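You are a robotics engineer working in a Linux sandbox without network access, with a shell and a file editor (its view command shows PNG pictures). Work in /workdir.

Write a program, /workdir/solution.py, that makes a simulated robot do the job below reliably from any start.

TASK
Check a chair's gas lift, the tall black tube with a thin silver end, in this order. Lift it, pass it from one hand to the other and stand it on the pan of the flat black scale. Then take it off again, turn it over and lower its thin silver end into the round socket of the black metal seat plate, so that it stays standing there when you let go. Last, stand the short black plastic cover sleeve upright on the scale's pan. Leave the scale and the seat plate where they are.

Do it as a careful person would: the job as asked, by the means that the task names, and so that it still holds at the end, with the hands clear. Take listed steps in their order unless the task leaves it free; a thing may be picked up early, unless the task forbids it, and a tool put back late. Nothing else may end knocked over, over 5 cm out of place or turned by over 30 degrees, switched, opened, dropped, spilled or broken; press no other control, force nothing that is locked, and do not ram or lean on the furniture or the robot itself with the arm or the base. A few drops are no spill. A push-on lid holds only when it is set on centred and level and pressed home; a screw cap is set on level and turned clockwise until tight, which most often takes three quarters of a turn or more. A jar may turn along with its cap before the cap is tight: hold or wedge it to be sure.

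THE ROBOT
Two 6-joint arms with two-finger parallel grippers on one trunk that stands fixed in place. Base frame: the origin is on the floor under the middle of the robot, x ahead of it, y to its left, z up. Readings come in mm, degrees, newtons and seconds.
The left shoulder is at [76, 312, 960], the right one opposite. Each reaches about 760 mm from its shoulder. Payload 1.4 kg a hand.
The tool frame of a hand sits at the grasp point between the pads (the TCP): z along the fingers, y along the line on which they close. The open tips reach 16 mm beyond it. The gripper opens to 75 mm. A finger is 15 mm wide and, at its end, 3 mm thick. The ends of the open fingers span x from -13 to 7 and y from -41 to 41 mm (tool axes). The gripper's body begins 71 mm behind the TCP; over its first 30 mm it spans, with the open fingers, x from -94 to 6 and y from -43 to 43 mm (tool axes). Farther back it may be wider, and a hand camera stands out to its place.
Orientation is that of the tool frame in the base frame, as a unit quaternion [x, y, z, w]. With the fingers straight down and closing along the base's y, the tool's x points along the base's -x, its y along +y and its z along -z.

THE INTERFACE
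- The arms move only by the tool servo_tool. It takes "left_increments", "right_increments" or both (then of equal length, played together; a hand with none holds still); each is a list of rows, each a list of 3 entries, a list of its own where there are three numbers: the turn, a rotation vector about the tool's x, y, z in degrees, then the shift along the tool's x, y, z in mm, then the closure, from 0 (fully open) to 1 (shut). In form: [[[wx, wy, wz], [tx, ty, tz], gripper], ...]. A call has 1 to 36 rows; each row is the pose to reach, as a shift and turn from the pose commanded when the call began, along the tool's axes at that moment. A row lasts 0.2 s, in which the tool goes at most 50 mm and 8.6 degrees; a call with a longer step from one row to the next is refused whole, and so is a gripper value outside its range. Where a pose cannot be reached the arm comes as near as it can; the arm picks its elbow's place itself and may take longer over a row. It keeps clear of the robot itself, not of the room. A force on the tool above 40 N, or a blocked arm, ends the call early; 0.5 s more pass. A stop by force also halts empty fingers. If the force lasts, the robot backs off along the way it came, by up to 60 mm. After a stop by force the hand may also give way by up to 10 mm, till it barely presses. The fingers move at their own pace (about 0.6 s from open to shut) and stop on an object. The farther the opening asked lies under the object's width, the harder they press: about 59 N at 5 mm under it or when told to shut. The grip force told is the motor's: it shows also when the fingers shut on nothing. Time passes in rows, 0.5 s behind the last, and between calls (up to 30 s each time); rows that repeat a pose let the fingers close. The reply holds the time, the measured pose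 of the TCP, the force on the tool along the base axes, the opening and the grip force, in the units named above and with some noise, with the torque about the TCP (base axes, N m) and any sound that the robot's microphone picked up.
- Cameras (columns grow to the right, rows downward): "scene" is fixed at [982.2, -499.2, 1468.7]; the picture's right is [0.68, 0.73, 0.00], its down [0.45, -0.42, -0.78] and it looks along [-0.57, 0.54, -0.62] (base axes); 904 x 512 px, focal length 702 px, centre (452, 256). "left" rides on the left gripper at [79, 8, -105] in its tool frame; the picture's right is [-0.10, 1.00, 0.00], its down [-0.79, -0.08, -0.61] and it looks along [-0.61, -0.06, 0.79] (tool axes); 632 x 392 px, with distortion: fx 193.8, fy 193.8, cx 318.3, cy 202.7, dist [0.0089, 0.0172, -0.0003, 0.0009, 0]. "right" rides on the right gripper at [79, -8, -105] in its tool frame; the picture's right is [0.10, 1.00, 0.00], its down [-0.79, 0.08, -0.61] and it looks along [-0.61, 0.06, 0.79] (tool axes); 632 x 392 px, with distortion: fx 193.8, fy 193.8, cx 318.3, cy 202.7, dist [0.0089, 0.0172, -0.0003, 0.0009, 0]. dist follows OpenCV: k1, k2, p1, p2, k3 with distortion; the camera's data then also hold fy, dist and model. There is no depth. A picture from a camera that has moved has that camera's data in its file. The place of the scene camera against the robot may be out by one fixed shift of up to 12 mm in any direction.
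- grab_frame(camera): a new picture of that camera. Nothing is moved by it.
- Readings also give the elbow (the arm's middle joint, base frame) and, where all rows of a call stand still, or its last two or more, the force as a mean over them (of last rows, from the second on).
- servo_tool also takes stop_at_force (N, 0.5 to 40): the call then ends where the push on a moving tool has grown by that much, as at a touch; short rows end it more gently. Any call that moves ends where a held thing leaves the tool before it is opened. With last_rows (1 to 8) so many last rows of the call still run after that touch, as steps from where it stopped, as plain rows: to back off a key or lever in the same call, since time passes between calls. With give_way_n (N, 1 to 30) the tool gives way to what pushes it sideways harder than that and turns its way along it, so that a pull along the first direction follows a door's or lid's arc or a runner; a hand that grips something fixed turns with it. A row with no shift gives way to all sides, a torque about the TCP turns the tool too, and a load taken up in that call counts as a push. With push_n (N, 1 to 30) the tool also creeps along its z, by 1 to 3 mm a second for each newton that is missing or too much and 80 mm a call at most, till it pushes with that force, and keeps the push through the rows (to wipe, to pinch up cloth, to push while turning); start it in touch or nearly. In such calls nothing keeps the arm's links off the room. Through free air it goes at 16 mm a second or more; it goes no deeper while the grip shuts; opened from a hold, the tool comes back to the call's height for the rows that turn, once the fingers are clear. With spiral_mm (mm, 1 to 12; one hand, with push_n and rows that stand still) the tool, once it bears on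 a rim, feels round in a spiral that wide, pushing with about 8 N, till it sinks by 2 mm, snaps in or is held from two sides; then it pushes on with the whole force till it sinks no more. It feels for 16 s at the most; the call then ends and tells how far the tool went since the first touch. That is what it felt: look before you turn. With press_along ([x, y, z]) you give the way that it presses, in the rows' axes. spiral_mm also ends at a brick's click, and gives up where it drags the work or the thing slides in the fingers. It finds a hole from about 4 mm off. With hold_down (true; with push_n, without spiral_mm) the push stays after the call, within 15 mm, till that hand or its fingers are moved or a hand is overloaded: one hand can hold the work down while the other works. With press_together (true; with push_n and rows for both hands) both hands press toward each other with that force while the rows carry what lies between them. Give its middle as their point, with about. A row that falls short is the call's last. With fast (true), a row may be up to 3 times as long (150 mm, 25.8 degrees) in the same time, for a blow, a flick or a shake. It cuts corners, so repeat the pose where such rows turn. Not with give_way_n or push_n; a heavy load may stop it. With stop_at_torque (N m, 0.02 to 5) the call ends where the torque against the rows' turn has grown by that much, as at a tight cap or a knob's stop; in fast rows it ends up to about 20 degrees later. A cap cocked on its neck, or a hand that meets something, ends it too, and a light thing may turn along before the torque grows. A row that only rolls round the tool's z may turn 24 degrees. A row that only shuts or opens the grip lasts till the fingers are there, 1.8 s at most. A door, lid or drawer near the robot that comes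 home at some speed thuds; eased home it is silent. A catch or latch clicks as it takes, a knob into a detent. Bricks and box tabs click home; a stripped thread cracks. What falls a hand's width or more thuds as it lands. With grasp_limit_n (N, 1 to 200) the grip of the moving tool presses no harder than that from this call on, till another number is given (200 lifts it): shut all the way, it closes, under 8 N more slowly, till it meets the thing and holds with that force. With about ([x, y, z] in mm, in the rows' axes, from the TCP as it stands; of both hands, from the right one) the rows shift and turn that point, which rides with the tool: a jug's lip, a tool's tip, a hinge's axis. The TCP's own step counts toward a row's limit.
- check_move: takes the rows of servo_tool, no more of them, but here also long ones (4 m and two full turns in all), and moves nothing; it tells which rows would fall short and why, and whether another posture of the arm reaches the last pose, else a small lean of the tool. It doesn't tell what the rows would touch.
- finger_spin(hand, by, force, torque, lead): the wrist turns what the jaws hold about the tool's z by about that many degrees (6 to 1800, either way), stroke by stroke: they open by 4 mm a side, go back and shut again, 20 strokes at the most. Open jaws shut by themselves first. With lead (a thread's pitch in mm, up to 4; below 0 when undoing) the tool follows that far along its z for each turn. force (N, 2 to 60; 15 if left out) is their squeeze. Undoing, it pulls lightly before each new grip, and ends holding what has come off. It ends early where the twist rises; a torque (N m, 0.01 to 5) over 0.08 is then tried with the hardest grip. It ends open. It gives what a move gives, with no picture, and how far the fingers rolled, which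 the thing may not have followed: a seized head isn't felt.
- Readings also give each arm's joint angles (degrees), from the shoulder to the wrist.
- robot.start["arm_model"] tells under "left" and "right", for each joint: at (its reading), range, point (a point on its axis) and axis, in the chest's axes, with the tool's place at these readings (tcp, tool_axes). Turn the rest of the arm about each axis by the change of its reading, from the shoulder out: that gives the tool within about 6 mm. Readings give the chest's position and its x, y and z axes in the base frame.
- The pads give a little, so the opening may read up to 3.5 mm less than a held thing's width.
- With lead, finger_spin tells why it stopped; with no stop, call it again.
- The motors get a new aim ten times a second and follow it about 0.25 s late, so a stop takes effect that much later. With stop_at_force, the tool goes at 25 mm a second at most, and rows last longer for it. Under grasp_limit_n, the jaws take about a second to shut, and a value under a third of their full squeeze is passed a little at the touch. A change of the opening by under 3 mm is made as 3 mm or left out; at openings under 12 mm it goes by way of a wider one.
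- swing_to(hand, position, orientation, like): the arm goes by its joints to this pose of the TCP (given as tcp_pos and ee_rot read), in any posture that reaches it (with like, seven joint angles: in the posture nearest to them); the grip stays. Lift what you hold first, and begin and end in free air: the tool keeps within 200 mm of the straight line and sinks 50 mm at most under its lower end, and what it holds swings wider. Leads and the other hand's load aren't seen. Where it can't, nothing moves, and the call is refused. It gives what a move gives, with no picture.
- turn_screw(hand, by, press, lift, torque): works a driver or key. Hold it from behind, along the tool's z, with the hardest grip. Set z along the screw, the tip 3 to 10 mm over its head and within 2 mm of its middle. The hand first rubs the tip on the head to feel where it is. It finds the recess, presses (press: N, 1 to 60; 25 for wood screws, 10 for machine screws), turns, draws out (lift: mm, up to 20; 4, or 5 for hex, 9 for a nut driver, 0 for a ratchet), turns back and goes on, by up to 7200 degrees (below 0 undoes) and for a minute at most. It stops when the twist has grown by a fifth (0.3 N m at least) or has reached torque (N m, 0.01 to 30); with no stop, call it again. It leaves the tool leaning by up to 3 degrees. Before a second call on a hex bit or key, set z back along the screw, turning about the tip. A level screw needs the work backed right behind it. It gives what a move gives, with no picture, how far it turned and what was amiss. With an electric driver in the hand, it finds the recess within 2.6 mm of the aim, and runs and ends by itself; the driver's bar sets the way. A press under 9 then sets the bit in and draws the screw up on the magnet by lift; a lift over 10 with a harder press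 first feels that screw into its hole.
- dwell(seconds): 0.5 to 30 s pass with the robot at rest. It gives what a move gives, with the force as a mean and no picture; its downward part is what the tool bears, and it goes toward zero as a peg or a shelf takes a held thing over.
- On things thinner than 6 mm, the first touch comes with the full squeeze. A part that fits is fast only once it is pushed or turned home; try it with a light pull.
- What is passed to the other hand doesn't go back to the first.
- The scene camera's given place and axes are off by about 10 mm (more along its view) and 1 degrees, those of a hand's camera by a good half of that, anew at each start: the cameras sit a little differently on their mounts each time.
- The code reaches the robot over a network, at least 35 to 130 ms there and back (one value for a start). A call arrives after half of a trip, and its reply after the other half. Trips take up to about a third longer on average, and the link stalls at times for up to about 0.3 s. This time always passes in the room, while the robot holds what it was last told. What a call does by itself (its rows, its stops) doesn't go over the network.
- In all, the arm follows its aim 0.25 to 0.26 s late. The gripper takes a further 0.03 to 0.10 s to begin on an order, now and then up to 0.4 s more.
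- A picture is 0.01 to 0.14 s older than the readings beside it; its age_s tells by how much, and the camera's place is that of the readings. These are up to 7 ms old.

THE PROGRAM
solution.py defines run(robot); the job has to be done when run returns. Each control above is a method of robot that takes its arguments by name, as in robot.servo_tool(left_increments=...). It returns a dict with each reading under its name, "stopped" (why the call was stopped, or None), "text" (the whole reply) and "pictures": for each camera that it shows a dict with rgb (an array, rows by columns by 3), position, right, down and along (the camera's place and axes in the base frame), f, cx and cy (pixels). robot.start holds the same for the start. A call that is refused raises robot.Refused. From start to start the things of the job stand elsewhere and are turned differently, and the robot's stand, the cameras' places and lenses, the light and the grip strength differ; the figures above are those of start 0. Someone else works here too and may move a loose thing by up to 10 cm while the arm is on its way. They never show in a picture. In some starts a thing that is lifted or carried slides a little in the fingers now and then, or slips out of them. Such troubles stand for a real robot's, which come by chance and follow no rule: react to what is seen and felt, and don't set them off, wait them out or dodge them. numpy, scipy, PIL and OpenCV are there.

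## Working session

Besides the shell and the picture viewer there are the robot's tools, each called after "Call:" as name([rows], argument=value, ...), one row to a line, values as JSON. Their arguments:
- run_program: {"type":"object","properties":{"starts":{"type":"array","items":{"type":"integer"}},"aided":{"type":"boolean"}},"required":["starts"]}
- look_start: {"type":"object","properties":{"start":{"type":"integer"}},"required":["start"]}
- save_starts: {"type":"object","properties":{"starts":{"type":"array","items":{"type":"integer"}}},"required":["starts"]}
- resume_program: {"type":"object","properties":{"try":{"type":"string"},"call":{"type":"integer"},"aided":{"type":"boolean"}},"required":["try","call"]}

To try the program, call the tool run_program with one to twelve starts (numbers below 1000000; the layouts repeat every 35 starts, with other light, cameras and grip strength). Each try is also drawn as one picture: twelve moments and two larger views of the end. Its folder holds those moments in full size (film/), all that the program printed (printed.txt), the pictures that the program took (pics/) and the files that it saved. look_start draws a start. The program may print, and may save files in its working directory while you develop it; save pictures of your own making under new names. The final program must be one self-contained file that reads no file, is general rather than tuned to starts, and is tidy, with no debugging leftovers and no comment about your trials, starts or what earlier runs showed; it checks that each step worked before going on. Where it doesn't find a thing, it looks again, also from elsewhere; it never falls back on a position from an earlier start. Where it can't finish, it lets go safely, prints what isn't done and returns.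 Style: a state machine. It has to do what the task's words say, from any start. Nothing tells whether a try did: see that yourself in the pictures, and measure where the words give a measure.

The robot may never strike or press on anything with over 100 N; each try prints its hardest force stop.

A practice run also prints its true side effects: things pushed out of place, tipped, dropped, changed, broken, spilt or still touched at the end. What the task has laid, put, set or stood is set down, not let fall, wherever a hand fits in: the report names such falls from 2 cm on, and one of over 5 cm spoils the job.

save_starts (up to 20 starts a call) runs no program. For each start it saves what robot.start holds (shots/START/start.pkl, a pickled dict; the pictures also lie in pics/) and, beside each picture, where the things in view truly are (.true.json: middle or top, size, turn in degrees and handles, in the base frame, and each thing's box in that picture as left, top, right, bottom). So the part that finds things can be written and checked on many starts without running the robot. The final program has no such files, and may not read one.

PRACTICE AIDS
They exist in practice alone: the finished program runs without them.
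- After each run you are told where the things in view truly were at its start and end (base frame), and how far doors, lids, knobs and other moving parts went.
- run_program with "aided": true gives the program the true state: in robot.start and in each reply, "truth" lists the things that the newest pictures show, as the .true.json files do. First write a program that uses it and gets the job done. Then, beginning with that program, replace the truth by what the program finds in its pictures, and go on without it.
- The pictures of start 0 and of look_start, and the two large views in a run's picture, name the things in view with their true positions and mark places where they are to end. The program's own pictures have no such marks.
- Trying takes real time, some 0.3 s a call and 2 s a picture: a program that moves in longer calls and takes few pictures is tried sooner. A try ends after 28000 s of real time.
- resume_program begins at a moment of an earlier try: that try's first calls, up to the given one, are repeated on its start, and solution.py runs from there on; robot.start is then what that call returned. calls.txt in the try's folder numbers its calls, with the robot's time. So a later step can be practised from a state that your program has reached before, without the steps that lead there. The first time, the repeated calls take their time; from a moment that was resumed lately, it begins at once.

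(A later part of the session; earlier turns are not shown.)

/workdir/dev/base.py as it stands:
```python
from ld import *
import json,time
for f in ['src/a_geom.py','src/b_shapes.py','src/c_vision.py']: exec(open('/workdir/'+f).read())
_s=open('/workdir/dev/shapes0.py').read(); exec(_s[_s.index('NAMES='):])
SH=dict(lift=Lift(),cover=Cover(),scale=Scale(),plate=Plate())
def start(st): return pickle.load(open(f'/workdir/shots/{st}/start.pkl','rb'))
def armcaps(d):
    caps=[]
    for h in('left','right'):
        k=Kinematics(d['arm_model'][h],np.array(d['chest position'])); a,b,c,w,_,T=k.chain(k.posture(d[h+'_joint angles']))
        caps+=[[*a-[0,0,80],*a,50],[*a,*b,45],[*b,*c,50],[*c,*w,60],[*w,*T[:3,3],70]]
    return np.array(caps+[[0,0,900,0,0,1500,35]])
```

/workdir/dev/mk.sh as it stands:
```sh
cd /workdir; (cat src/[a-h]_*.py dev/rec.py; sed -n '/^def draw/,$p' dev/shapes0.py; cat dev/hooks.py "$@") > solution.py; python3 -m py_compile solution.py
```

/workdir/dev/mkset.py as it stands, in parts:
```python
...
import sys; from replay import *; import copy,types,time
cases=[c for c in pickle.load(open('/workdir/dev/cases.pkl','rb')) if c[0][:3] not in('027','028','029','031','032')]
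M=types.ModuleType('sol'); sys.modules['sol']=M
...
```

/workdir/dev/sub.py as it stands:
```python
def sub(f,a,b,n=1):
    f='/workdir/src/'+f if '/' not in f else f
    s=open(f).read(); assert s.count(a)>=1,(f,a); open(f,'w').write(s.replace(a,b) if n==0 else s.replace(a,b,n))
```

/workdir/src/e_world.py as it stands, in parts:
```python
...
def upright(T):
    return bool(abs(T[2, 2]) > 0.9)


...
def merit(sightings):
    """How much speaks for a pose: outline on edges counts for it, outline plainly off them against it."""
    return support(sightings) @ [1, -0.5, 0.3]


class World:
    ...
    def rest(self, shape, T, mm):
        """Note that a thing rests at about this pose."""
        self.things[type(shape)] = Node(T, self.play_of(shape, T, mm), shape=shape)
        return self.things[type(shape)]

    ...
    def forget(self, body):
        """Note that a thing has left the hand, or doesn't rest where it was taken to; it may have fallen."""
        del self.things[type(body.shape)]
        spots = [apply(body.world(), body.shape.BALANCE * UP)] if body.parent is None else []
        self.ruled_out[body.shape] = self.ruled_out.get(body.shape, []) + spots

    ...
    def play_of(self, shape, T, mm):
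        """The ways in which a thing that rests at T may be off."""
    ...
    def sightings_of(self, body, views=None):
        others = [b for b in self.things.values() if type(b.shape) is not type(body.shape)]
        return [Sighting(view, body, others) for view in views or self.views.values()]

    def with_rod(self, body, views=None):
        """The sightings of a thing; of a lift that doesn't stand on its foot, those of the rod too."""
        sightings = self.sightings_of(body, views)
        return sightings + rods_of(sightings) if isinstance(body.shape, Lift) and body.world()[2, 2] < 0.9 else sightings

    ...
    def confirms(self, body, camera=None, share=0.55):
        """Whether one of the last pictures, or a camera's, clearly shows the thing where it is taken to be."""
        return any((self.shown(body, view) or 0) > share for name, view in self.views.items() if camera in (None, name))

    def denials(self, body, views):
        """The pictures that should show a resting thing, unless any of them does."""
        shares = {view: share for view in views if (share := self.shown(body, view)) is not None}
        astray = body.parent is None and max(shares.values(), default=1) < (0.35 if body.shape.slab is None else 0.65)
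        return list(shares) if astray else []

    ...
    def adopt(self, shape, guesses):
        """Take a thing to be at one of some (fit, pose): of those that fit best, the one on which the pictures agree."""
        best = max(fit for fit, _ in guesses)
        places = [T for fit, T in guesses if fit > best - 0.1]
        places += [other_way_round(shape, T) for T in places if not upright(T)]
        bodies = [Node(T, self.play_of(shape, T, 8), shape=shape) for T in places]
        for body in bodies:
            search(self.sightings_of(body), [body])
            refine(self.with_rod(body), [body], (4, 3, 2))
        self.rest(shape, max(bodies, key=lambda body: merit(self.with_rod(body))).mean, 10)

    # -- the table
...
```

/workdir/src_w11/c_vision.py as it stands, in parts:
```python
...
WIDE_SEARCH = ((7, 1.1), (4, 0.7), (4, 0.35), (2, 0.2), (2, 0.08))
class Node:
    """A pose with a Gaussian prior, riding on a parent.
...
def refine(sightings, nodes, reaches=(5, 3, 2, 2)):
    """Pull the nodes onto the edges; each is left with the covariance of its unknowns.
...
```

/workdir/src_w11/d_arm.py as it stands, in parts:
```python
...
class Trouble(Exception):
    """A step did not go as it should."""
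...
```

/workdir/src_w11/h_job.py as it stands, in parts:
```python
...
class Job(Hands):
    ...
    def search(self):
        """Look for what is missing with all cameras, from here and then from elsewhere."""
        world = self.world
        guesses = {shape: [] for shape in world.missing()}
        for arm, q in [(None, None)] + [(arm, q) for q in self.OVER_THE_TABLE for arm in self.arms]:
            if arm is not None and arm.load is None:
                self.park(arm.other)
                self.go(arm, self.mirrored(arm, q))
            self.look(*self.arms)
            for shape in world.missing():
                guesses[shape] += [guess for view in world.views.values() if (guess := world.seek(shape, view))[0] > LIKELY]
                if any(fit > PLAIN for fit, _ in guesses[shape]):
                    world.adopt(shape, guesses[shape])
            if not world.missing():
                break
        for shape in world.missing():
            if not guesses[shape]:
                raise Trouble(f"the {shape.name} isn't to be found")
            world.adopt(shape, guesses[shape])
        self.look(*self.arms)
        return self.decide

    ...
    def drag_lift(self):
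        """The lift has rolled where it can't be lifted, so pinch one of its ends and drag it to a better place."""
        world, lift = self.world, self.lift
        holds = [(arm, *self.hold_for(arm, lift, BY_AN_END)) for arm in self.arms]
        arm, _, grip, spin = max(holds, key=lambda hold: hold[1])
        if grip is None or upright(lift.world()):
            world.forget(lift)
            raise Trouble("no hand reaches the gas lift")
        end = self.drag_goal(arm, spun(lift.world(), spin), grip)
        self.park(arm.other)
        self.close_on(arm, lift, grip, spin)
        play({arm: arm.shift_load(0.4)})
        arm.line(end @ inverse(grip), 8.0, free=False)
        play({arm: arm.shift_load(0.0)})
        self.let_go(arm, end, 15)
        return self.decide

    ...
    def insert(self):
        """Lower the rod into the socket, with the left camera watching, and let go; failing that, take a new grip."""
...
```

```bash
cd /workdir/dev && cat > /tmp/e2.py <<'EOF'
import sys; sys.path.insert(0,'/workdir/dev')
from sub import sub
sub('e_world.py','''        bodies = [Node(T, self.play_of(shape, T, 8), shape=shape) for T in places]
        for body in bodies:
            search(self.sightings_of(body), [body])
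            refine(self.with_rod(body), [body], (4, 3, 2))
        self.rest(shape, max(bodies, key=lambda body: merit(self.with_rod(body))).mean, 10)
''','''        bodies = [Node(T, self.play_of(shape, T, mm), shape=shape) for T in places for mm in ([6] if upright(T) else [8, 18])]
        for body in bodies:
            search(self.sightings_of(body), [body], WIDE_SEARCH, 6000)
            refine(self.with_rod(body), [body], (4, 3, 2))
        T = max(bodies, key=lambda body: merit(self.with_rod(body))).world()
        self.rest(shape, T, 10 if upright(T) else 4)
''')
sub('h_job.py','''        """Look for what is missing with all cameras, from here and then from elsewhere."""
        world = self.world
''','''        """Look for what is missing, or has been knocked away, with all cameras from here and then from elsewhere."""
        world = self.world
        if Cover in world.things and world.denials(self.cover, world.views.values()):
            world.forget(self.cover)
''')
sub('h_job.py','''            world.forget(lift)
            raise Trouble("no hand reaches the gas lift")
''','''            if not world.confirms(lift, share=0.75):
                world.forget(lift)
            raise Trouble("no hand reaches the gas lift")
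''')
EOF
python3 /tmp/e2.py; cat drop.py; cat hooks.py; cat ../src/f_plan.py
```

```text
# ---- practice only: lets a load fall once, part way through a carry
class _Dropper:
    def __init__(s,robot):
        s._r=robot; s.start=robot.start; s.Refused=robot.Refused
        s.rng=np.random.default_rng(int(abs(robot.start['left_tcp_pos'][0]*10+robot.start['right_tcp_pos'][1]*1000+robot.start['right_tcp_pos'][2]*100000)))
        s.state=s.rng.choice(_WHEN); s.done=False
    def __getattr__(s,name): return getattr(s._r,name)
    def servo_tool(s,**k):
        keys=[x for x in k if x.endswith('increments')]; job=_job[0]
        if not s.done and job and _state[0]==s.state and len(keys)==1 and job.holder is not None and keys[0].startswith(job.holder.name) and len(k[keys[0]])>=14 and job.holder.bearing==1:
            rows=k[keys[0]]; r=int(s.rng.integers(5,len(rows)-3)); s.done=True
            s._r.servo_tool(**{keys[0]:rows[:r]+[[rows[r-1][0],rows[r-1][1],0.0]]*2})
            out=dict(s._r.servo_tool(**{keys[0]:[[[0,0,0],[0,0,0],1.0]]*4})); out['stopped']=f'INJECTED row {r} of {len(rows)}'
            return out
        return s._r.servo_tool(**k)
_WHEN=['pass_over','weigh','lay_down','insert']+['stand_cover']*5
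_run0=run
def run(robot): _run0(_Dropper(robot))

# ---- development hooks
import traceback as _tb, functools as _ft, sys as _sys
np.set_printoptions(suppress=True,linewidth=200,precision=1)
import builtins as _bi
_dbg=[]
def print(*a):
    _dbg.append(' '.join(map(str,a)))
    e=_sys.exc_info()[1]
    if e is not None and not isinstance(e,Trouble): _dbg.append('  '+_tb.format_exc().replace('\n','\n  '))
def _f(v): return '['+' '.join(f'{x:.1f}' for x in np.ravel(v))+']'
_look=World.look
def _hook_look(W,*c):
    t0=_tm.process_time(); out=_look(W,*c); r=W.robot; n=len(r.log)-1
    tr={}
    for e in r.log[-len(c)-1:]:
        for t in e[2].get('truth',[]): tr[t['name']]=t
    s=f'  L{n} '+''.join(x[0] for x in W.views)+' '+' '.join(k.name[:2]+':'+'/'.join('-' if a is None else f'{a*100:.0f}' for a in [W.shown(b,v) for v in W.views.values()]) for k,b in W.things.items())
    held=any(a.load is not None for a in W.arms.values())
    for k,name,mid in((Lift,'gas lift',145),(Cover,'gas lift cover',31)):
        if k in W.things and (k is Lift)!=(Lift in W.things and Plate in W.things and W.in_socket() and (held or W.things[Lift].parent is None and _state[0] in('take_cover','stand_cover','inspect'))):
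            b=W.things[k]; T=b.world(); p=apply(T,[0,0,mid]); s+=f' | {_f(p)} t{angle_between(T[:3,2],UP):.1f}'
            if name in tr: s+=f" err {_f(p-tr[name]['centre'])} {tr[name]['tilt']}"
            if b.parent: G=inverse(b.local()); s+=f' s{G[2,3]:.0f} dip{-np.degrees(np.arcsin(G[2,2])):.0f} dep{G[:2,3]@unit(G[:2,2]):.0f}'
            if k is Lift and T[2,2]<-.9 and Plate in W.things: s+=' tip '+_f(W.tip())
    print(s+f' {_tm.process_time()-t0:.1f}s')
    cv2.imwrite(f'v{n:03d}.jpg',np.hstack([cv2.copyMakeBorder(draw(v,W.sightings,z=1),0,512-v.rgb.shape[0],0,0,0) for v in W.views.values()])[...,::-1])
    return out
World.look=_hook_look
def _wrap(cls,name,after=None,before=None):
    f=getattr(cls,name)
    @_ft.wraps(f)
    def g(s,*a,**k):
        if before: before(s,*a)
        out=f(s,*a,**k)
        if after: after(s,out,*a)
        return out
    setattr(cls,name,g)
def _pose_err(a,T): H=a.hand.world(); return _f(H[:3,3]-T[:3,3])+_f(rotvec(H[:3,:3]@T[:3,:3].T))
def _tip(a):
    if a.load is not None and isinstance(a.load.shape,Lift) and a.load.world()[2,2]<-.9: return ' tip '+_f(_job[0].world.tip())
    return ''
_wrap(Arm,'line',lambda a,o,T,*r:print(f'  {len(a.robot.log)-1} line',a.name[0],_pose_err(a,T)+_tip(a)))
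_wrap(Arm,'grip',lambda a,o,c:print(f'  {len(a.robot.log)-1} grip',a.name[0],c,a.gap))
_wrap(Arm,'follow',lambda a,o,p,mm=28,*r:mm>20 and print(f'  {len(a.robot.log)-1} go',a.name[0],len(p),np.round(p[-1]).astype(int).tolist(),_pose_err(a,a.pose_at(p[-1]))))
_wrap(Hands,'hold_for',lambda s,o,a,*r:print('  hold',a.name,round(o[0],1),None if o[1] is None else _f(inverse(o[1])[:3,3])+f' dip {-np.degrees(np.arcsin(inverse(o[1])[2,2])):.0f}'))
_wrap(World,'find',lambda s,o,sh,*r:print('  find',sh.name,round(o[0],2),_f(o[1][:3,3])+_f(o[1][:3,2])))
_wrap(World,'reconsider',lambda s,o:o and print('  reconsidered'))
_wrap(World,'calibrate_mount',lambda s,o,a,v:print('  mount',a.name,round(o,2),_f(a.mount.root@a.mount.z)))
_state=['']; _job=[None]
def _enter(s,n):
    _state[0]=n; print('STATE',n,len(s.left.robot.log)-1,'t',max(e[2].get('t',0) for e in s.left.robot.log))
for _n in 'survey search chart take_lift pass_over weigh stand_aside lay_down insert fetch_cover unseat take_cover stand_cover inspect recover drag_lift lay_cover_down check_load give_up'.split():
    _wrap(Job,_n,before=lambda s,_n=_n:_enter(s,_n))
def run(robot):
    robot=Recorder(robot); job=None
    try:
        job=_job[0]=Job(robot); job.run()
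    except Exception: print('EXC',_tb.format_exc().splitlines()[-1]); print('  '+_tb.format_exc().replace('\n','\n  '))
    finally:
        robot.save()
        if job:
            W=job.world; cv2.imwrite('bare.png',W.bare.T[::-1,::-1].astype(np.uint8)*255)
            for a in job.arms: print(' ',a.name,'law',_f(a.law.T*10),'err',_f(a.error))
        open('dbg.txt','w').write('\n'.join(_dbg)+'\n')
        _bi.print('\n'.join(l[:110] for l in _dbg if not l.startswith((' ','STATE'))).replace('The gas lift is weighed and stands in the socket; the cover sleeve stands on the scale.','OK')[-600:])


# ---------------------------------------------------------------- choosing postures and ways

CLUTTER_HEIGHT, ENOUGH = 110.0, 15.0


def box_distance(capsules, T, low, high):
    """Distances from capsules to a box given in the frame T."""
    a, b = apply(inverse(T), capsules[..., :3]), apply(inverse(T), capsules[..., 3:6])
    points = a[..., None, :] + np.linspace(0, 1, 6)[:, None] * (b - a)[..., None, :]
    outside = np.maximum(low - points, points - high)
    distance = np.linalg.norm(np.maximum(outside, 0), axis=-1) + np.minimum(outside.max(-1), 0)
    return distance.min(-1) - capsules[..., 6]


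def rooms(world, arm, q, load=None, gap=None, skip=None, other_q=None):
    """For each capsule of an arm at postures: the room to what is flat, and to everything else."""
    moving = arm.capsules(q, gap, load)
    fixed = [POLE, arm.other.capsules(arm.other.q if other_q is None else other_q) + [0, 0, 0, 0, 0, 0, 6]]
    below = np.minimum(moving[..., 2], moving[..., 5]) - moving[..., 6] - TABLE
    for body in world.things.values():
        if body not in (arm.load, skip) and (load is None or body.shape is not load[0]):
            fixed.append(moved_capsules(body.world(), body.shape.capsules))
            if body.shape.slab is not None:
                below = np.minimum(below, box_distance(moving, body.world(), -body.shape.slab, body.shape.slab))
    room = capsule_distance(moving, np.concatenate(fixed))
    room[..., 2:] = np.minimum(room[..., 2:], box_distance(moving[..., 2:, :], np.eye(4), Chest.LOW, Chest.HIGH))
    ahead, behind = moving[..., arm.CAMERA:, None, :], moving[..., None, arm.LINKS, :]
    fold = segment_distance(ahead[..., :3], ahead[..., 3:6], behind[..., :3], behind[..., 3:6]) - ahead[..., 6] - behind[..., 6]
    room[..., arm.CAMERA:] = np.minimum(room[..., arm.CAMERA:], fold.min(-1))
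    return below, room


def clearance(world, arm, q):
    """The least room round an arm and its load at postures."""
    return np.minimum(*rooms(world, arm, q, arm.carried())).min(-1)


def headroom(world, arm, q):
    """How far an arm and its load stay from what may stand on the parts of the table that aren't known."""
    capsules = arm.capsules(q, load=arm.carried())[..., arm.LINKS.stop:, :]
    ends = capsules[..., :6].reshape(capsules.shape[:-1] + (2, 3))
    if Lift in world.things:
        room = np.maximum(ends[..., 2] - TABLE - CLUTTER_HEIGHT, world.elbow_room(ends, clutter_only=True))
    else:
        room = ends[..., 2] - TABLE - Lift.LENGTH
    return (room.min(-1) - capsules[..., 6]).min(-1)


def find_way(world, arm, goal):
    """Postures that lead to the goal with room to spare, or None; less room is asked near both ends."""
    def room_at(q):
        return np.stack([clearance(world, arm, q), headroom(world, arm, q)], -1)

    def clear(a, b):
        q = between(a, b)
        away = np.abs(q[:, None] - ends).max(-1)
        need = (end_room - 3 + away[..., None] * [0.8, 1.5]).min(1)
        return (room_at(q) >= np.minimum(need, margins)).all()

    ends = np.array([arm.q, goal])
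    end_room = room_at(ends)
    for margins in ((28, 10), (22, -np.inf), (12, -np.inf)):
        way = [goal] if clear(arm.q, goal) else detour(arm, goal, clear)
        if way:
            better = smoothed(world, arm, way) if len(way) > 1 or arm.load is not None else way
            return better if all(map(clear, [arm.q] + better, better)) else way
    return None


def smoothed(world, arm, way, sweeps=20):
    """Bend a way so that it is short, keeps well clear of things and carries a load low."""
    def toll(a, b):
        q = np.linspace(a, b, 7)[1::2]
        rates = 200 + 8 * np.maximum(60 - clearance(world, arm, q), 0) + 5 * np.maximum(30 - headroom(world, arm, q), 0)
        rates += 60 * np.maximum(8 - ease_of(arm, q, arm.carried()), 0)
        if arm.load is not None:
            rates += along(arm.pose_at(q) @ arm.load.local(), [arm.load.shape.BALANCE])[..., 0, 2] - TABLE
        length = np.linalg.norm(b - a, axis=-1)
        return rates.mean(0) * length * (1 + length / 250)

    random = np.random.default_rng(1)
    knots = np.concatenate([[arm.q]] + [between(a, b, 22.0)[1:] for a, b in zip([arm.q] + way, way)])
    for width in np.linspace(7, 1.5, sweeps):
        for k in range(1, len(knots) - 1):
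            pull = (knots[k - 1] + knots[k + 1]) / 2 - knots[k]
            tries = knots[k] + random.uniform(0, 1, (14, 1)) * pull + random.normal(size=(14, 6)) * width
            tries[0] = knots[k]
            knots[k] = tries[(toll(knots[k - 1] + 0 * tries, tries) + toll(tries, knots[k + 1])).argmin()]
    return list(knots[1:])


def detour(arm, goal, clear, turns=700):
    """Grow trees of postures from both ends until they meet, and cut the way's corners."""
    random, start = np.random.default_rng(1), arm.q
    trees = [[[start]], [[goal]]]
    for turn in range(turns):
        grown, facing = trees[turn % 2], trees[1 - turn % 2]
        aim = start + random.uniform() * (goal - start) + random.normal(size=6) * min(8 + turn / 10, 50)
        aim = np.clip(aim, arm.kin.low + 8, arm.kin.high - 8)
        branch = min(grown, key=lambda b: np.abs(b[-1] - aim).sum())
        aim = branch[-1] + (aim - branch[-1]) * min(1, random.uniform(8, 30) / np.abs(aim - branch[-1]).max())
        if ease_of(arm, aim, arm.carried()) < 4 or not clear(branch[-1], aim):
            continue
        grown.append(branch + [aim])
        other = min(facing, key=lambda b: np.abs(b[-1] - aim).sum())
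        if clear(aim, other[-1]):
            way = grown[-1] + other[::-1] if turn % 2 == 0 else other + grown[-1][::-1]
            kept = [0]
            while kept[-1] < len(way) - 1:
                last = kept[-1]
                kept.append(next(k for k in range(len(way) - 1, last, -1) if k == last + 1 or clear(way[last], way[k])))
            return [way[k] for k in kept[1:]]
    return None


def grip_of(height, dip, depth=0.0, flipped=False):
    """The pose in the tool frame of an upright round thing, taken with dipped fingers.

    The grasp point is at a height and a depth beyond the thing's axis; flipped gives the grip
    that has dipped fingers when the thing is upside down."""
    R = (HEAD_DOWN[:3, :3] if flipped else np.eye(3)) @ tool_axes(0.0, dip)
    return inverse(pose(R, [depth, 0, height]))


def raised(T, mm):
    T = np.array(T)
    T[..., 2, 3] += mm
    return T


def backed(T, mm):
    return T @ pose(None, [0, 0, -mm])


def ease_of(arm, q, load=None):
    """The degrees left to a joint limit, a straight elbow or a wrist that lines up two joints."""
    slack = np.minimum(arm.kin.slack(q), arm.kin.slack(q + arm.sag(q, load)))
    return np.min([slack, 78 - np.abs(q[..., 4]), (arm.kin.bend(q + arm.error[:6]) - 9.5) / 2.5], axis=0)


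def ease(arm, T, load=None):
    """How easy tool poses are; below zero they are out of reach."""
    q, short = arm.posture_for(T)
    return np.minimum(ease_of(arm, q, load) - short / 2, ENOUGH)


def rate(world, arm, stages, cost=0.0, most=1200, **situation):
    """Score ways of doing something; each stage is (tool poses, load), with one pose for each way.

    A way gets marks up to ENOUGH for its ease, its room over what is flat and its room elsewhere,
    and each has to be above zero. Its score is what the marks lack, plus its cost, below zero.
    The fingers, the camera and the load need less room, and the load may rest on what is flat."""
    marks = np.zeros((3, len(stages[0][0])))
    marks[0] = np.min([ease(arm, T, load) for T, load in stages], axis=0)
    order = np.argsort(np.where(marks[0] > 0, cost - marks[0], np.inf))[:most]
    marks[1:, order] = ENOUGH
    for T, load in stages:
        below, room = rooms(world, arm, arm.posture_for(T[order])[0], load, **situation)
        below[:, np.r_[arm.FINGERS, arm.CAMERA - 1, arm.CAMERA]] *= 4
        below[:, arm.LOAD] += 100
        room[:, arm.FINGERS] *= 1.5
        room[:, arm.LOAD] *= 2
        marks[1:, order] = np.minimum(marks[1:, order], np.min([below, room], axis=-1) / 2)
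    return np.where((marks > 0).all(0), (marks - ENOUGH).sum(0) - cost, -np.inf)


def strain(arm, T):
    """A cost that favours straight wrists and short moves, and shuns postures in which the arm was held up."""
    q = arm.posture_for(T)[0]
    sore = sum(np.exp(-(np.abs(q - spot).max(-1) / 15) ** 2) for spot in arm.sore_spots)
    return 0.03 * np.abs(q[..., 4]) + 0.01 * np.abs(q - arm.q).max(-1) + 6 * sore


def lookout(world, arm, points, other_q):
    """A posture from which an arm's camera sees points well, across the scene camera's line of sight."""
    random, count, middle = np.random.default_rng(1), 8000, points.mean(0)
    heading, dip = random.uniform(-180, 180, count), random.uniform(12, 70, count)
    sight, distance = tool_axes(heading, dip)[..., 2], random.uniform(200, 600, count)
    T = np.tile(np.eye(4), (count, 1, 1))
    T[:, :3, :3] = tool_axes(heading + random.uniform(-40, 40, count), dip + random.uniform(5, 40, count))
    eyes = middle - distance[:, None] * sight
    T[:, :3, 3] = eyes - T[:, :3, :3] @ arm.mount.local()[:3, 3]
    easy = ease(arm, T) > 8
    T, eyes, heading, distance = T[easy], eyes[easy], heading[easy], distance[easy]
    q = arm.posture_for(T)[0]
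    other = arm.other.capsules(other_q, load=arm.other.carried())
    below, room = rooms(world, arm, q, other_q=other_q)
    room = np.min([below - 20, room, capsule_distance(arm.capsules(q), other) - 25], axis=(0, 2))
    local = np.einsum("nji,nkj->nki", (T @ arm.mount.local())[:, :3, :3], points - eyes[:, None])
    seen = arm.sample_view.clear[arm.sample_view.index(arm.sample_view.pixels(local))] > 0
    blockers = np.r_[other[:arm.CAMERA], world.bulk(arm.other.load)]
    blockers = blockers[(segment_distance(points[:, None], points[:, None], blockers[:, :3], blockers[:, 3:6]) > blockers[:, 6]).all(0)]
    gaps = segment_distance(eyes[:, None, None], points[None, :, None], blockers[:, :3], blockers[:, 3:6]) - blockers[:, 6]
    score = (seen & (gaps.min(-1) > 8)).mean(1) ** 2 / (distance + 150) * (room > 32) * (headroom(world, arm, q) > 12)
    score *= 0.25 + np.abs(np.sin(np.radians(heading) - np.arctan2(*(middle - world.scene.world()[:3, 3])[1::-1])))
    return q[(score * (1 - np.abs(q - arm.q).max(-1) / 900)).argmax()] if score.any() else None
```

```bash
cd /workdir && sed -i "s/^_WHEN=.*/_WHEN=['pass_over','weigh','lay_down','insert','pass_over','weigh','lay_down','insert','lay_down']/" dev/drop.py && sh dev/mk.sh dev/drop.py && cd dev && timeout 500 python3 fake.py 0 1 2>&1 | tail -8
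```

```text
0 l:235/40/6 e43 | r:128/18/-2 e39 | @472,40 e39 c0 | r:128/18/-2 e39 | @492,-494 e18 | r:112/-11/-2 e20 | FETCH [-70.  59.] lean 153 | @401,-254 e15 | l:51/26/3 e15 | @472,40 e34 c0 22s
1 l:235/40/6 e32 | r:128/18/-2 e40 | @508,-88 e34 c0 | r:128/18/-2 e34 | @324,-687 e23 | r:112/-18/-2 e20 | @504,-388 e34 | l:51/26/-4 e14 | @508,-88 e31 c0 15s
```

Call:
run_program(starts=[234,243,246,120,121,122,123,124,125,126], aided=true)

```text
start 234: the program ran to its end; ended at 544 s after 233 calls; force stops 0; side effects: none; picture: runs/040_start234/film.png
truly, at the start (base frame, mm): gas lift middle [526.0, 244.0, 860.0], turned 79.0 degrees; parts scale pan top [458.0, -4.0, 733.0], turned -90.0 degrees; gas lift socket top [516.0, -362.0, 746.0], turned -7.0 degrees; gas lift cover middle [674.0, -26.0, 746.0], turned -18.0 degrees; parts scale tare button middle [354.0, -59.0, 734.0], slid to -0.0 (shut 0.0, open 2.0); tilt tension knob middle [527.0, -265.0, 764.0], turned to 0.0 degrees (shut 0.0, open 720.0); parts scale middle [440.0, -4.0, 724.0], turned -90.0 degrees; seat plate middle [521.0, -317.0, 746.0], turned -7.0 degrees
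truly, at the end (base frame, mm): gas lift middle [516.0, -362.0, 891.0], turned 6.0 degrees; parts scale pan top [458.0, -4.0, 733.0], turned -90.0 degrees; gas lift socket top [516.0, -362.0, 746.0], turned -7.0 degrees; gas lift cover middle [465.0, 3.0, 764.0], turned -15.0 degrees
truly, parts that move: parts scale tare button slides from 0 (shut) to 2 (open) mm: -0 at the start, -0 to -0 on the way, -0 at the end; tilt tension knob turns from 0 (shut) to 720 (open) degrees: 0 at the start, 0 to 0 on the way, 0 at the end; inner sleeve of the cover slides from 0 (shut) to 46 (open) mm: -0 at the start, -0 to -0 on the way, -0 at the end; middle sleeve of the cover slides from 0 (shut) to 46 (open) mm: -0 at the start, -0 to -0 on the way, -0 at the end; height lever turns from 0 (shut) to 6 (open) degrees: -0 at the start, -0 to -0 on the way, -0 at the end; top drawer slides from 0 (shut) to 380 (open) mm: 0 at the start, 0 to 0 on the way, 0 at the end; driver bit turns from 0 (shut) to 360 (open) degrees: -0 at the start, -0 to -0 on the way, -0 at the end; middle drawer slides from 0 (shut) to 380 (open) mm: 0 at the start, 0 to 0 on the way, 0 at the end
Trouble in lay_down: INJECTED row 31 of 36
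OK

start 243: the program ran to its end; ended at 2610 s after 935 calls; force stops 0; side effects: none; picture: runs/040_start243/film.png
truly, at the start (base frame, mm): gas lift middle [506.0, 207.0, 860.0], turned -54.0 degrees; parts scale pan top [505.0, -10.0, 733.0], turned -90.0 degrees; gas lift socket top [422.0, -263.0, 746.0], turned -159.0 degrees; gas lift cover middle [682.0, -125.0, 746.0], turned 160.0 degrees; height lever middle [253.0, -329.0, 746.0], turned to -0.0 degrees (shut 0.0, open 6.0); tilt tension knob middle [457.0, -354.0, 764.0], turned to 0.0 degrees (shut 0.0, open 720.0); seat plate middle [438.0, -305.0, 746.0], turned -159.0 degrees; parts scale tare button middle [401.0, -65.0, 734.0], slid to -0.0 (shut 0.0, open 2.0); parts scale middle [487.0, -10.0, 724.0], turned -90.0 degrees; inner sleeve of the cover middle [682.0, -125.0, 762.0], slid to -0.0 (shut 0.0, open 46.0); middle sleeve of the cover middle [682.0, -125.0, 754.0], slid to -0.0 (shut 0.0, open 46.0)
truly, at the end (base frame, mm): gas lift middle [674.0, -313.0, 740.0], turned 93.0 degrees; parts scale pan top [505.0, -10.0, 733.0], turned -90.0 degrees; gas lift socket top [422.0, -263.0, 746.0], turned -159.0 degrees; gas lift cover middle [1230.0, 64.0, 744.0], turned 31.0 degrees; height lever middle [253.0, -329.0, 746.0], turned to -0.0 degrees (shut 0.0, open 6.0); tilt tension knob middle [457.0, -354.0, 764.0], turned to 0.0 degrees (shut 0.0, open 720.0)
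truly, parts that move: height lever turns from 0 (shut) to 6 (open) degrees: -0 at the start, -0 to -0 on the way, -0 at the end; tilt tension knob turns from 0 (shut) to 720 (open) degrees: 0 at the start, 0 to 0 on the way, 0 at the end; parts scale tare button slides from 0 (shut) to 2 (open) mm: -0 at the start, -0 to -0 on the way, -0 at the end; inner sleeve of the cover slides from 0 (shut) to 46 (open) mm: -0 at the start, -0 to -0 on the way, -0 at the end; middle sleeve of the cover slides from 0 (shut) to 46 (open) mm: -0 at the start, -0 to -0 on the way, -0 at the end
ch: the cover sleeve isn't to be found
Trouble in search: the cover sleeve isn't to be found
Trouble in search: the cover sleeve isn't to be found
Trouble in search: the cover sleeve isn't to be found
Trouble in search: the cover sleeve isn't to be found
Trouble in search: the cover sleeve isn't to be found
Trouble in search: the cover sleeve isn't to be found
Trouble in search: the cover sleeve isn't to be found
Trouble in search: the cover sleeve isn't to be found
Trouble in search: the cover sleeve isn't to be found
Not done: standing it in the socket; standing the cover sleeve on the scale

start 246: the program ran to its end; ended at 567 s after 302 calls; force stops 0; side effects: none; picture: runs/040_start246/film.png
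truly, at the start (base frame, mm): gas lift middle [521.0, 130.0, 860.0], turned 95.0 degrees; parts scale pan top [508.0, -88.0, 733.0], turned -90.0 degrees; gas lift socket top [504.0, -388.0, 746.0], turned 39.0 degrees; gas lift cover middle [678.0, -24.0, 746.0], turned -24.0 degrees; tilt tension knob middle [444.0, -312.0, 764.0], turned to 0.0 degrees (shut 0.0, open 720.0); parts scale tare button middle [404.0, -143.0, 734.0], slid to -0.0 (shut 0.0, open 2.0); seat plate middle [476.0, -353.0, 746.0], turned 39.0 degrees; parts scale middle [490.0, -88.0, 724.0], turned -90.0 degrees; height lever middle [646.0, -275.0, 746.0], turned to -0.0 degrees (shut 0.0, open 6.0)
truly, at the end (base frame, mm): gas lift middle [505.0, -388.0, 891.0], turned 156.0 degrees; parts scale pan top [508.0, -88.0, 733.0], turned -90.0 degrees; gas lift socket top [505.0, -388.0, 746.0], turned 39.0 degrees; gas lift cover middle [515.0, -85.0, 764.0], turned -19.0 degrees; tilt tension knob middle [444.0, -313.0, 764.0], turned to 0.0 degrees (shut 0.0, open 720.0); seat plate middle [477.0, -353.0, 746.0], turned 39.0 degrees
truly, parts that move: tilt tension knob turns from 0 (shut) to 720 (open) degrees: 0 at the start, 0 to 0 on the way, 0 at the end; parts scale tare button slides from 0 (shut) to 2 (open) mm: -0 at the start, -0 to -0 on the way, -0 at the end; height lever turns from 0 (shut) to 6 (open) degrees: -0 at the start, -0 to -0 on the way, -0 at the end; inner sleeve of the cover slides from 0 (shut) to 46 (open) mm: -0 at the start, -0 to -0 on the way, -0 at the end; middle sleeve of the cover slides from 0 (shut) to 46 (open) mm: -0 at the start, -0 to -0 on the way, -0 at the end; driver bit turns from 0 (shut) to 360 (open) degrees: -0 at the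 start, -0 to -0 on the way, -0 at the end; pack release turns from 0 (shut) to 12 (open) degrees: -0 at the start, -0 to -0 on the way, -0 at the end; top drawer slides from 0 (shut) to 380 (open) mm: 0 at the start, 0 to 0 on the way, 0 at the end
Trouble in take_lift: stopped in row 7 (left hand): the held thing left the tool; the commanded pose is now th
Trouble in insert: INJECTED row 31 of 36
Trouble in take_cover: the cover sleeve has been moved
OK

start 120: the program ran to its end; ended at 521 s after 281 calls; force stops 0; side effects: none; picture: runs/040_start120/film.png
truly, at the start (base frame, mm): gas lift middle [330.0, 20.0, 860.0], turned -78.0 degrees; parts scale pan top [522.0, -15.0, 733.0], turned -45.0 degrees; gas lift socket top [774.0, -255.0, 746.0], turned 37.0 degrees; gas lift cover middle [705.0, 258.0, 746.0], turned 5.0 degrees; parts scale tare button middle [487.0, -128.0, 734.0], slid to -0.0 (shut 0.0, open 2.0); parts scale middle [509.0, -28.0, 724.0], turned -45.0 degrees; short screw middle [442.0, 462.0, 790.0], turned -60.0 degrees; short screw middle [553.0, 418.0, 790.0], turned -60.0 degrees
truly, at the end (base frame, mm): gas lift middle [774.0, -255.0, 889.0], turned -135.0 degrees; gas lift socket top [774.0, -255.0, 746.0], turned 37.0 degrees; gas lift cover middle [528.0, -20.0, 764.0], turned -27.0 degrees; long screw middle [277.0, 567.0, 786.0], turned -60.0 degrees; short screw middle [442.0, 462.0, 790.0], turned -60.0 degrees; long screw middle [371.0, 633.0, 800.0], turned 145.0 degrees; short screw middle [553.0, 418.0, 790.0], turned -60.0 degrees
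truly, parts that move: parts scale tare button slides from 0 (shut) to 2 (open) mm: -0 at the start, -0 to -0 on the way, -0 at the end; tilt tension knob turns from 0 (shut) to 720 (open) degrees: 0 at the start, 0 to 0 on the way, 0 at the end; inner sleeve of the cover slides from 0 (shut) to 46 (open) mm: -0 at the start, -0 to -0 on the way, -0 at the end; middle sleeve of the cover slides from 0 (shut) to 46 (open) mm: -0 at the start, -0 to -0 on the way, -0 at the end; height lever turns from 0 (shut) to 6 (open) degrees: -0 at the start, -0 to -0 on the way, -0 at the end; pack release turns from 0 (shut) to 12 (open) degrees: -0 at the start, -0 to -0 on the way, -0 at the end; driver bit turns from 0 (shut) to 360 (open) degrees: -0 at the start, -0 to -0 on the way, -0 at the end; driver trigger slides from 0 (shut) to 7 (open) mm: -0 at the start, -0 to -0 on the way, -0 at the end
Trouble in take_lift: stopped in row 6 (left hand): the held thing left the tool; the commanded pose is now th
Trouble in pass_over: INJECTED row 6 of 24
Trouble in take_lift: stopped in row 6 (right hand): the held thing left the tool; the commanded pose is now t
OK

start 121: the program ran to its end; ended at 507 s after 259 calls; force stops 0; side effects: none; picture: runs/040_start121/film.png
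truly, at the start (base frame, mm): gas lift middle [443.0, 188.0, 860.0], turned -43.0 degrees; parts scale pan top [489.0, 40.0, 733.0], turned -90.0 degrees; gas lift socket top [482.0, -272.0, 746.0], turned -9.0 degrees; gas lift cover middle [720.0, 35.0, 746.0], turned 145.0 degrees; parts scale tare button middle [385.0, -15.0, 734.0], slid to -0.0 (shut 0.0, open 2.0); tilt tension knob middle [497.0, -176.0, 764.0], turned to 0.0 degrees (shut 0.0, open 720.0); seat plate middle [489.0, -227.0, 746.0], turned -9.0 degrees; parts scale middle [471.0, 40.0, 724.0], turned -90.0 degrees
truly, at the end (base frame, mm): gas lift middle [482.0, -272.0, 889.0], turned 163.0 degrees; parts scale pan top [489.0, 40.0, 733.0], turned -90.0 degrees; gas lift socket top [482.0, -272.0, 746.0], turned -9.0 degrees; gas lift cover middle [498.0, 37.0, 764.0], turned 127.0 degrees
truly, parts that move: parts scale tare button slides from 0 (shut) to 2 (open) mm: -0 at the start, -0 to -0 on the way, -0 at the end; tilt tension knob turns from 0 (shut) to 720 (open) degrees: 0 at the start, 0 to 0 on the way, 0 at the end; height lever turns from 0 (shut) to 6 (open) degrees: -0 at the start, -0 to -0 on the way, -0 at the end; inner sleeve of the cover slides from 0 (shut) to 46 (open) mm: -0 at the start, -0 to -0 on the way, -0 at the end; middle sleeve of the cover slides from 0 (shut) to 46 (open) mm: -0 at the start, -0 to -0 on the way, -0 at the end; driver bit turns from 0 (shut) to 360 (open) degrees: -0 at the start, -0 to -0 on the way, -0 at the end; pack release turns from 0 (shut) to 12 (open) degrees: -0 at the start, -0 to -0 on the way, -0 at the end; driver trigger slides from 0 (shut) to 7 (open) mm: -0 at the start, -0 to -0 on the way, -0 at the end
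Trouble in pass_over: INJECTED row 17 of 22
Trouble in take_lift: stopped in row 6 (right hand): the held thing left the tool; the commanded pose is now t
OK

start 122: the program ran to its end; ended at 819 s after 432 calls; force stops 0; side effects: none; picture: runs/040_start122/film.png
truly, at the start (base frame, mm): gas lift middle [489.0, 236.0, 860.0], turned -167.0 degrees; parts scale pan top [500.0, -10.0, 733.0], turned -90.0 degrees; gas lift socket top [386.0, -279.0, 746.0], turned -76.0 degrees; gas lift cover middle [729.0, -3.0, 746.0], turned 130.0 degrees; parts scale tare button middle [396.0, -65.0, 734.0], slid to -0.0 (shut 0.0, open 2.0); tilt tension knob middle [480.0, -256.0, 764.0], turned to 0.0 degrees (shut 0.0, open 720.0); seat plate middle [430.0, -268.0, 746.0], turned -76.0 degrees; parts scale middle [482.0, -10.0, 724.0], turned -90.0 degrees; height lever middle [429.0, -455.0, 746.0], turned to -0.0 degrees (shut 0.0, open 6.0)
truly, at the end (base frame, mm): gas lift middle [386.0, -278.0, 890.0], turned -11.0 degrees; gas lift socket top [386.0, -278.0, 746.0], turned -77.0 degrees; gas lift cover middle [512.0, -18.0, 764.0], turned 172.0 degrees; height lever middle [428.0, -455.0, 746.0], turned to -0.0 degrees (shut 0.0, open 6.0)
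truly, parts that move: parts scale tare button slides from 0 (shut) to 2 (open) mm: -0 at the start, -0 to -0 on the way, -0 at the end; tilt tension knob turns from 0 (shut) to 720 (open) degrees: 0 at the start, 0 to 0 on the way, 0 at the end; height lever turns from 0 (shut) to 6 (open) degrees: -0 at the start, -0 to -0 on the way, -0 at the end; inner sleeve of the cover slides from 0 (shut) to 46 (open) mm: -0 at the start, -0 to 0.1 on the way, -0 at the end; middle sleeve of the cover slides from 0 (shut) to 46 (open) mm: -0 at the start, -0 to 3 on the way, 2.2 at the end; driver bit turns from 0 (shut) to 360 (open) degrees: -0 at the start, -0 to -0 on the way, -0 at the end; top drawer slides from 0 (shut) to 380 (open) mm: 0 at the start, 0 to 0 on the way, 0 at the end; pack release turns from 0 (shut) to 12 (open) degrees: -0 at the start, -0 to -0 on the way, -0 at the end
Trouble in take_lift: stopped in row 6 (left hand): the held thing left the tool; the commanded pose is now th
Trouble in lay_down: INJECTED row 16 of 36
Trouble in drag_lift: no hand reaches the gas lift
Trouble in take_lift: stopped in row 7 (right hand): the held thing left the tool; the commanded pose is now t
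Trouble in insert: the rod doesn't go home in the socket
Trouble in stand_cover: stopped in row 5 (left hand): the held thing left the tool; the commanded pose is now 
OK

start 123: the program ran to its end; ended at 494 s after 259 calls; force stops 0; side effects: none; picture: runs/040_start123/film.png
truly, at the start (base frame, mm): gas lift middle [469.0, 169.0, 860.0], turned -147.0 degrees; parts scale pan top [458.0, -65.0, 733.0], turned -90.0 degrees; gas lift socket top [456.0, -337.0, 746.0], turned 172.0 degrees; gas lift cover middle [684.0, -155.0, 746.0], turned 24.0 degrees; height lever middle [277.0, -312.0, 746.0], turned to -0.0 degrees (shut 0.0, open 6.0); parts scale tare button middle [354.0, -120.0, 734.0], slid to -0.0 (shut 0.0, open 2.0); tilt tension knob middle [443.0, -433.0, 764.0], turned to 0.0 degrees (shut 0.0, open 720.0); seat plate middle [450.0, -381.0, 746.0], turned 172.0 degrees; parts scale middle [440.0, -65.0, 724.0], turned -90.0 degrees; inner sleeve of the cover middle [684.0, -155.0, 762.0], slid to -0.0 (shut 0.0, open 46.0)
truly, at the end (base frame, mm): gas lift middle [456.0, -336.0, 891.0], turned -132.0 degrees; parts scale pan top [458.0, -65.0, 733.0], turned -90.0 degrees; gas lift socket top [456.0, -336.0, 746.0], turned 172.0 degrees; gas lift cover middle [466.0, -59.0, 764.0], turned 63.0 degrees; height lever middle [277.0, -312.0, 746.0], turned to -0.0 degrees (shut 0.0, open 6.0); tilt tension knob middle [443.0, -432.0, 764.0], turned to 0.0 degrees (shut 0.0, open 720.0); seat plate middle [450.0, -381.0, 746.0], turned 172.0 degrees
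truly, parts that move: height lever turns from 0 (shut) to 6 (open) degrees: -0 at the start, -0 to -0 on the way, -0 at the end; parts scale tare button slides from 0 (shut) to 2 (open) mm: -0 at the start, -0 to -0 on the way, -0 at the end; tilt tension knob turns from 0 (shut) to 720 (open) degrees: 0 at the start, 0 to 0 on the way, 0 at the end; inner sleeve of the cover slides from 0 (shut) to 46 (open) mm: -0 at the start, -0 to -0 on the way, -0 at the end; middle sleeve of the cover slides from 0 (shut) to 46 (open) mm: -0 at the start, -0 to -0 on the way, -0 at the end; pack release turns from 0 (shut) to 12 (open) degrees: -0 at the start, -0 to -0 on the way, -0 at the end; driver bit turns from 0 (shut) to 360 (open) degrees: -0 at the start, -0 to -0 on the way, -0 at the end
Trouble in pass_over: INJECTED row 16 of 26
Trouble in take_lift: stopped in row 7 (right hand): the held thing left the tool; the commanded pose is now t
Trouble in take_cover: stopped in row 8 (right hand): the held thing left the tool; the commanded pose is now 
OK

start 124: the program ran to its end; ended at 690 s after 303 calls; force stops 0; side effects: none; picture: runs/040_start124/film.png
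truly, at the start (base frame, mm): gas lift middle [520.0, 117.0, 860.0], turned -113.0 degrees; parts scale pan top [508.0, -123.0, 733.0], turned -90.0 degrees; gas lift socket top [567.0, -411.0, 746.0], turned 10.0 degrees; gas lift cover middle [799.0, -155.0, 746.0], turned -25.0 degrees; parts scale tare button middle [404.0, -178.0, 734.0], slid to -0.0 (shut 0.0, open 2.0); tilt tension knob middle [549.0, -316.0, 764.0], turned to 0.0 degrees (shut 0.0, open 720.0); parts scale middle [490.0, -123.0, 724.0], turned -90.0 degrees; seat plate middle [559.0, -367.0, 746.0], turned 10.0 degrees
truly, at the end (base frame, mm): gas lift middle [567.0, -411.0, 890.0], turned -149.0 degrees; parts scale pan top [508.0, -122.0, 733.0], turned -91.0 degrees; gas lift socket top [567.0, -411.0, 746.0], turned 10.0 degrees; gas lift cover middle [516.0, -118.0, 764.0], turned -10.0 degrees
truly, parts that move: parts scale tare button slides from 0 (shut) to 2 (open) mm: -0 at the start, -0 to -0 on the way, -0 at the end; tilt tension knob turns from 0 (shut) to 720 (open) degrees: 0 at the start, 0 to 0.1 on the way, 0.1 at the end; inner sleeve of the cover slides from 0 (shut) to 46 (open) mm: -0 at the start, -0 to -0 on the way, -0 at the end; middle sleeve of the cover slides from 0 (shut) to 46 (open) mm: -0 at the start, -0 to -0 on the way, -0 at the end; height lever turns from 0 (shut) to 6 (open) degrees: -0 at the start, -0 to -0 on the way, -0 at the end; top drawer slides from 0 (shut) to 380 (open) mm: 0 at the start, 0 to 0 on the way, 0 at the end; middle drawer slides from 0 (shut) to 380 (open) mm: 0 at the start, 0 to 0 on the way, 0 at the end; pack release turns from 0 (shut) to 12 (open) degrees: -0 at the start, -0 to -0 on the way, -0 at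 the end
Trouble in lay_down: INJECTED row 25 of 36
OK

start 125: the program ran to its end; ended at 519 s after 288 calls; force stops 0; side effects: none; picture: runs/040_start125/film.png
truly, at the start (base frame, mm): gas lift middle [505.0, 293.0, 860.0], turned 59.0 degrees; parts scale pan top [492.0, 40.0, 733.0], turned -90.0 degrees; gas lift socket top [537.0, -175.0, 746.0], turned 177.0 degrees; gas lift cover middle [721.0, 30.0, 746.0], turned -119.0 degrees; height lever middle [356.0, -165.0, 746.0], turned to -0.0 degrees (shut 0.0, open 6.0); parts scale tare button middle [388.0, -15.0, 734.0], slid to -0.0 (shut 0.0, open 2.0); parts scale middle [474.0, 40.0, 724.0], turned -90.0 degrees; tilt tension knob middle [532.0, -272.0, 764.0], turned to 0.0 degrees (shut 0.0, open 720.0); seat plate middle [535.0, -220.0, 746.0], turned 177.0 degrees
truly, at the end (base frame, mm): gas lift middle [496.0, 43.0, 878.0], turned 11.0 degrees; parts scale pan top [492.0, 40.0, 733.0], turned -90.0 degrees; gas lift socket top [537.0, -175.0, 746.0], turned 177.0 degrees; gas lift cover middle [721.0, 30.0, 746.0], turned -119.0 degrees
truly, parts that move: height lever turns from 0 (shut) to 6 (open) degrees: -0 at the start, -0 to -0 on the way, -0 at the end; parts scale tare button slides from 0 (shut) to 2 (open) mm: -0 at the start, -0 to -0 on the way, -0 at the end; tilt tension knob turns from 0 (shut) to 720 (open) degrees: 0 at the start, 0 to 0 on the way, 0 at the end; inner sleeve of the cover slides from 0 (shut) to 46 (open) mm: -0 at the start, -0 to -0 on the way, -0 at the end; middle sleeve of the cover slides from 0 (shut) to 46 (open) mm: -0 at the start, -0 to -0 on the way, -0 at the end
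ht hand is held up
Trouble in take_lift: the right hand is held up
Trouble in take_lift: the right hand is held up
Trouble in take_lift: the right hand is held up
Trouble in take_lift: the right hand is held up
Trouble in take_lift: the right hand is held up
Trouble in take_lift: the right hand is held up
Trouble in take_lift: the right hand is held up
Trouble in take_lift: the right hand is held up
Trouble in take_lift: the right hand is held up
Trouble in take_lift: the right hand is held up
Not done: standing it on the scale; standing it in the socket; standing the cover sleeve on the scale

start 126: the program ran to its end; ended at 990 s after 485 calls; force stops 0; side effects: none; picture: runs/040_start126/film.png
truly, at the start (base frame, mm): gas lift middle [296.0, 139.0, 860.0], turned 27.0 degrees; parts scale pan top [408.0, -29.0, 733.0], turned -90.0 degrees; gas lift socket top [496.0, -328.0, 746.0], turned 52.0 degrees; gas lift cover middle [611.0, -28.0, 746.0], turned 33.0 degrees; parts scale tare button middle [304.0, -84.0, 734.0], slid to -0.0 (shut 0.0, open 2.0); tilt tension knob middle [419.0, -268.0, 764.0], turned to 0.0 degrees (shut 0.0, open 720.0); parts scale middle [390.0, -29.0, 724.0], turned -90.0 degrees; seat plate middle [460.0, -300.0, 746.0], turned 52.0 degrees; height lever middle [606.0, -184.0, 746.0], turned to -0.0 degrees (shut 0.0, open 6.0); inner sleeve of the cover middle [611.0, -28.0, 762.0], slid to -0.0 (shut 0.0, open 46.0); middle sleeve of the cover middle [611.0, -28.0, 754.0], slid to -0.0 (shut 0.0, open 46.0)
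truly, at the end (base frame, mm): gas lift middle [286.0, -479.0, 740.0], turned -3.0 degrees; parts scale pan top [408.0, -29.0, 733.0], turned -90.0 degrees; gas lift socket top [496.0, -328.0, 746.0], turned 52.0 degrees; gas lift cover middle [611.0, -28.0, 746.0], turned 33.0 degrees; tilt tension knob middle [419.0, -268.0, 764.0], turned to 0.0 degrees (shut 0.0, open 720.0)
truly, parts that move: parts scale tare button slides from 0 (shut) to 2 (open) mm: -0 at the start, -0 to -0 on the way, -0 at the end; tilt tension knob turns from 0 (shut) to 720 (open) degrees: 0 at the start, 0 to 0 on the way, 0 at the end; height lever turns from 0 (shut) to 6 (open) degrees: -0 at the start, -0 to -0 on the way, -0 at the end; inner sleeve of the cover slides from 0 (shut) to 46 (open) mm: -0 at the start, -0 to -0 on the way, -0 at the end; middle sleeve of the cover slides from 0 (shut) to 46 (open) mm: -0 at the start, -0 to -0 on the way, -0 at the end; driver bit turns from 0 (shut) to 360 (open) degrees: -0 at the start, -0 to -0 on the way, -0 at the end; direction slide slides from 0 (shut) to 12 (open) mm: 0 at the start, 0 to 0 on the way, 0 at the end; pack release turns from 0 (shut) to 12 (open) degrees: -0 at the start, -0 to -0 on the way, -0 at the end
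uble in take_lift: the right hand is held up
Trouble in take_lift: the right hand is held up
Trouble in take_lift: the right hand is held up
Trouble in take_lift: the right hand is held up
Trouble in take_lift: the right hand is held up
Trouble in take_lift: the right hand is held up
Trouble in take_lift: the right hand is held up
Trouble in take_lift: the right hand is held up
Trouble in take_lift: the right hand is held up
Trouble in take_lift: the right hand is held up
Trouble in take_lift: the right hand is held up
Not done: standing it in the socket; standing the cover sleeve on the scale
```

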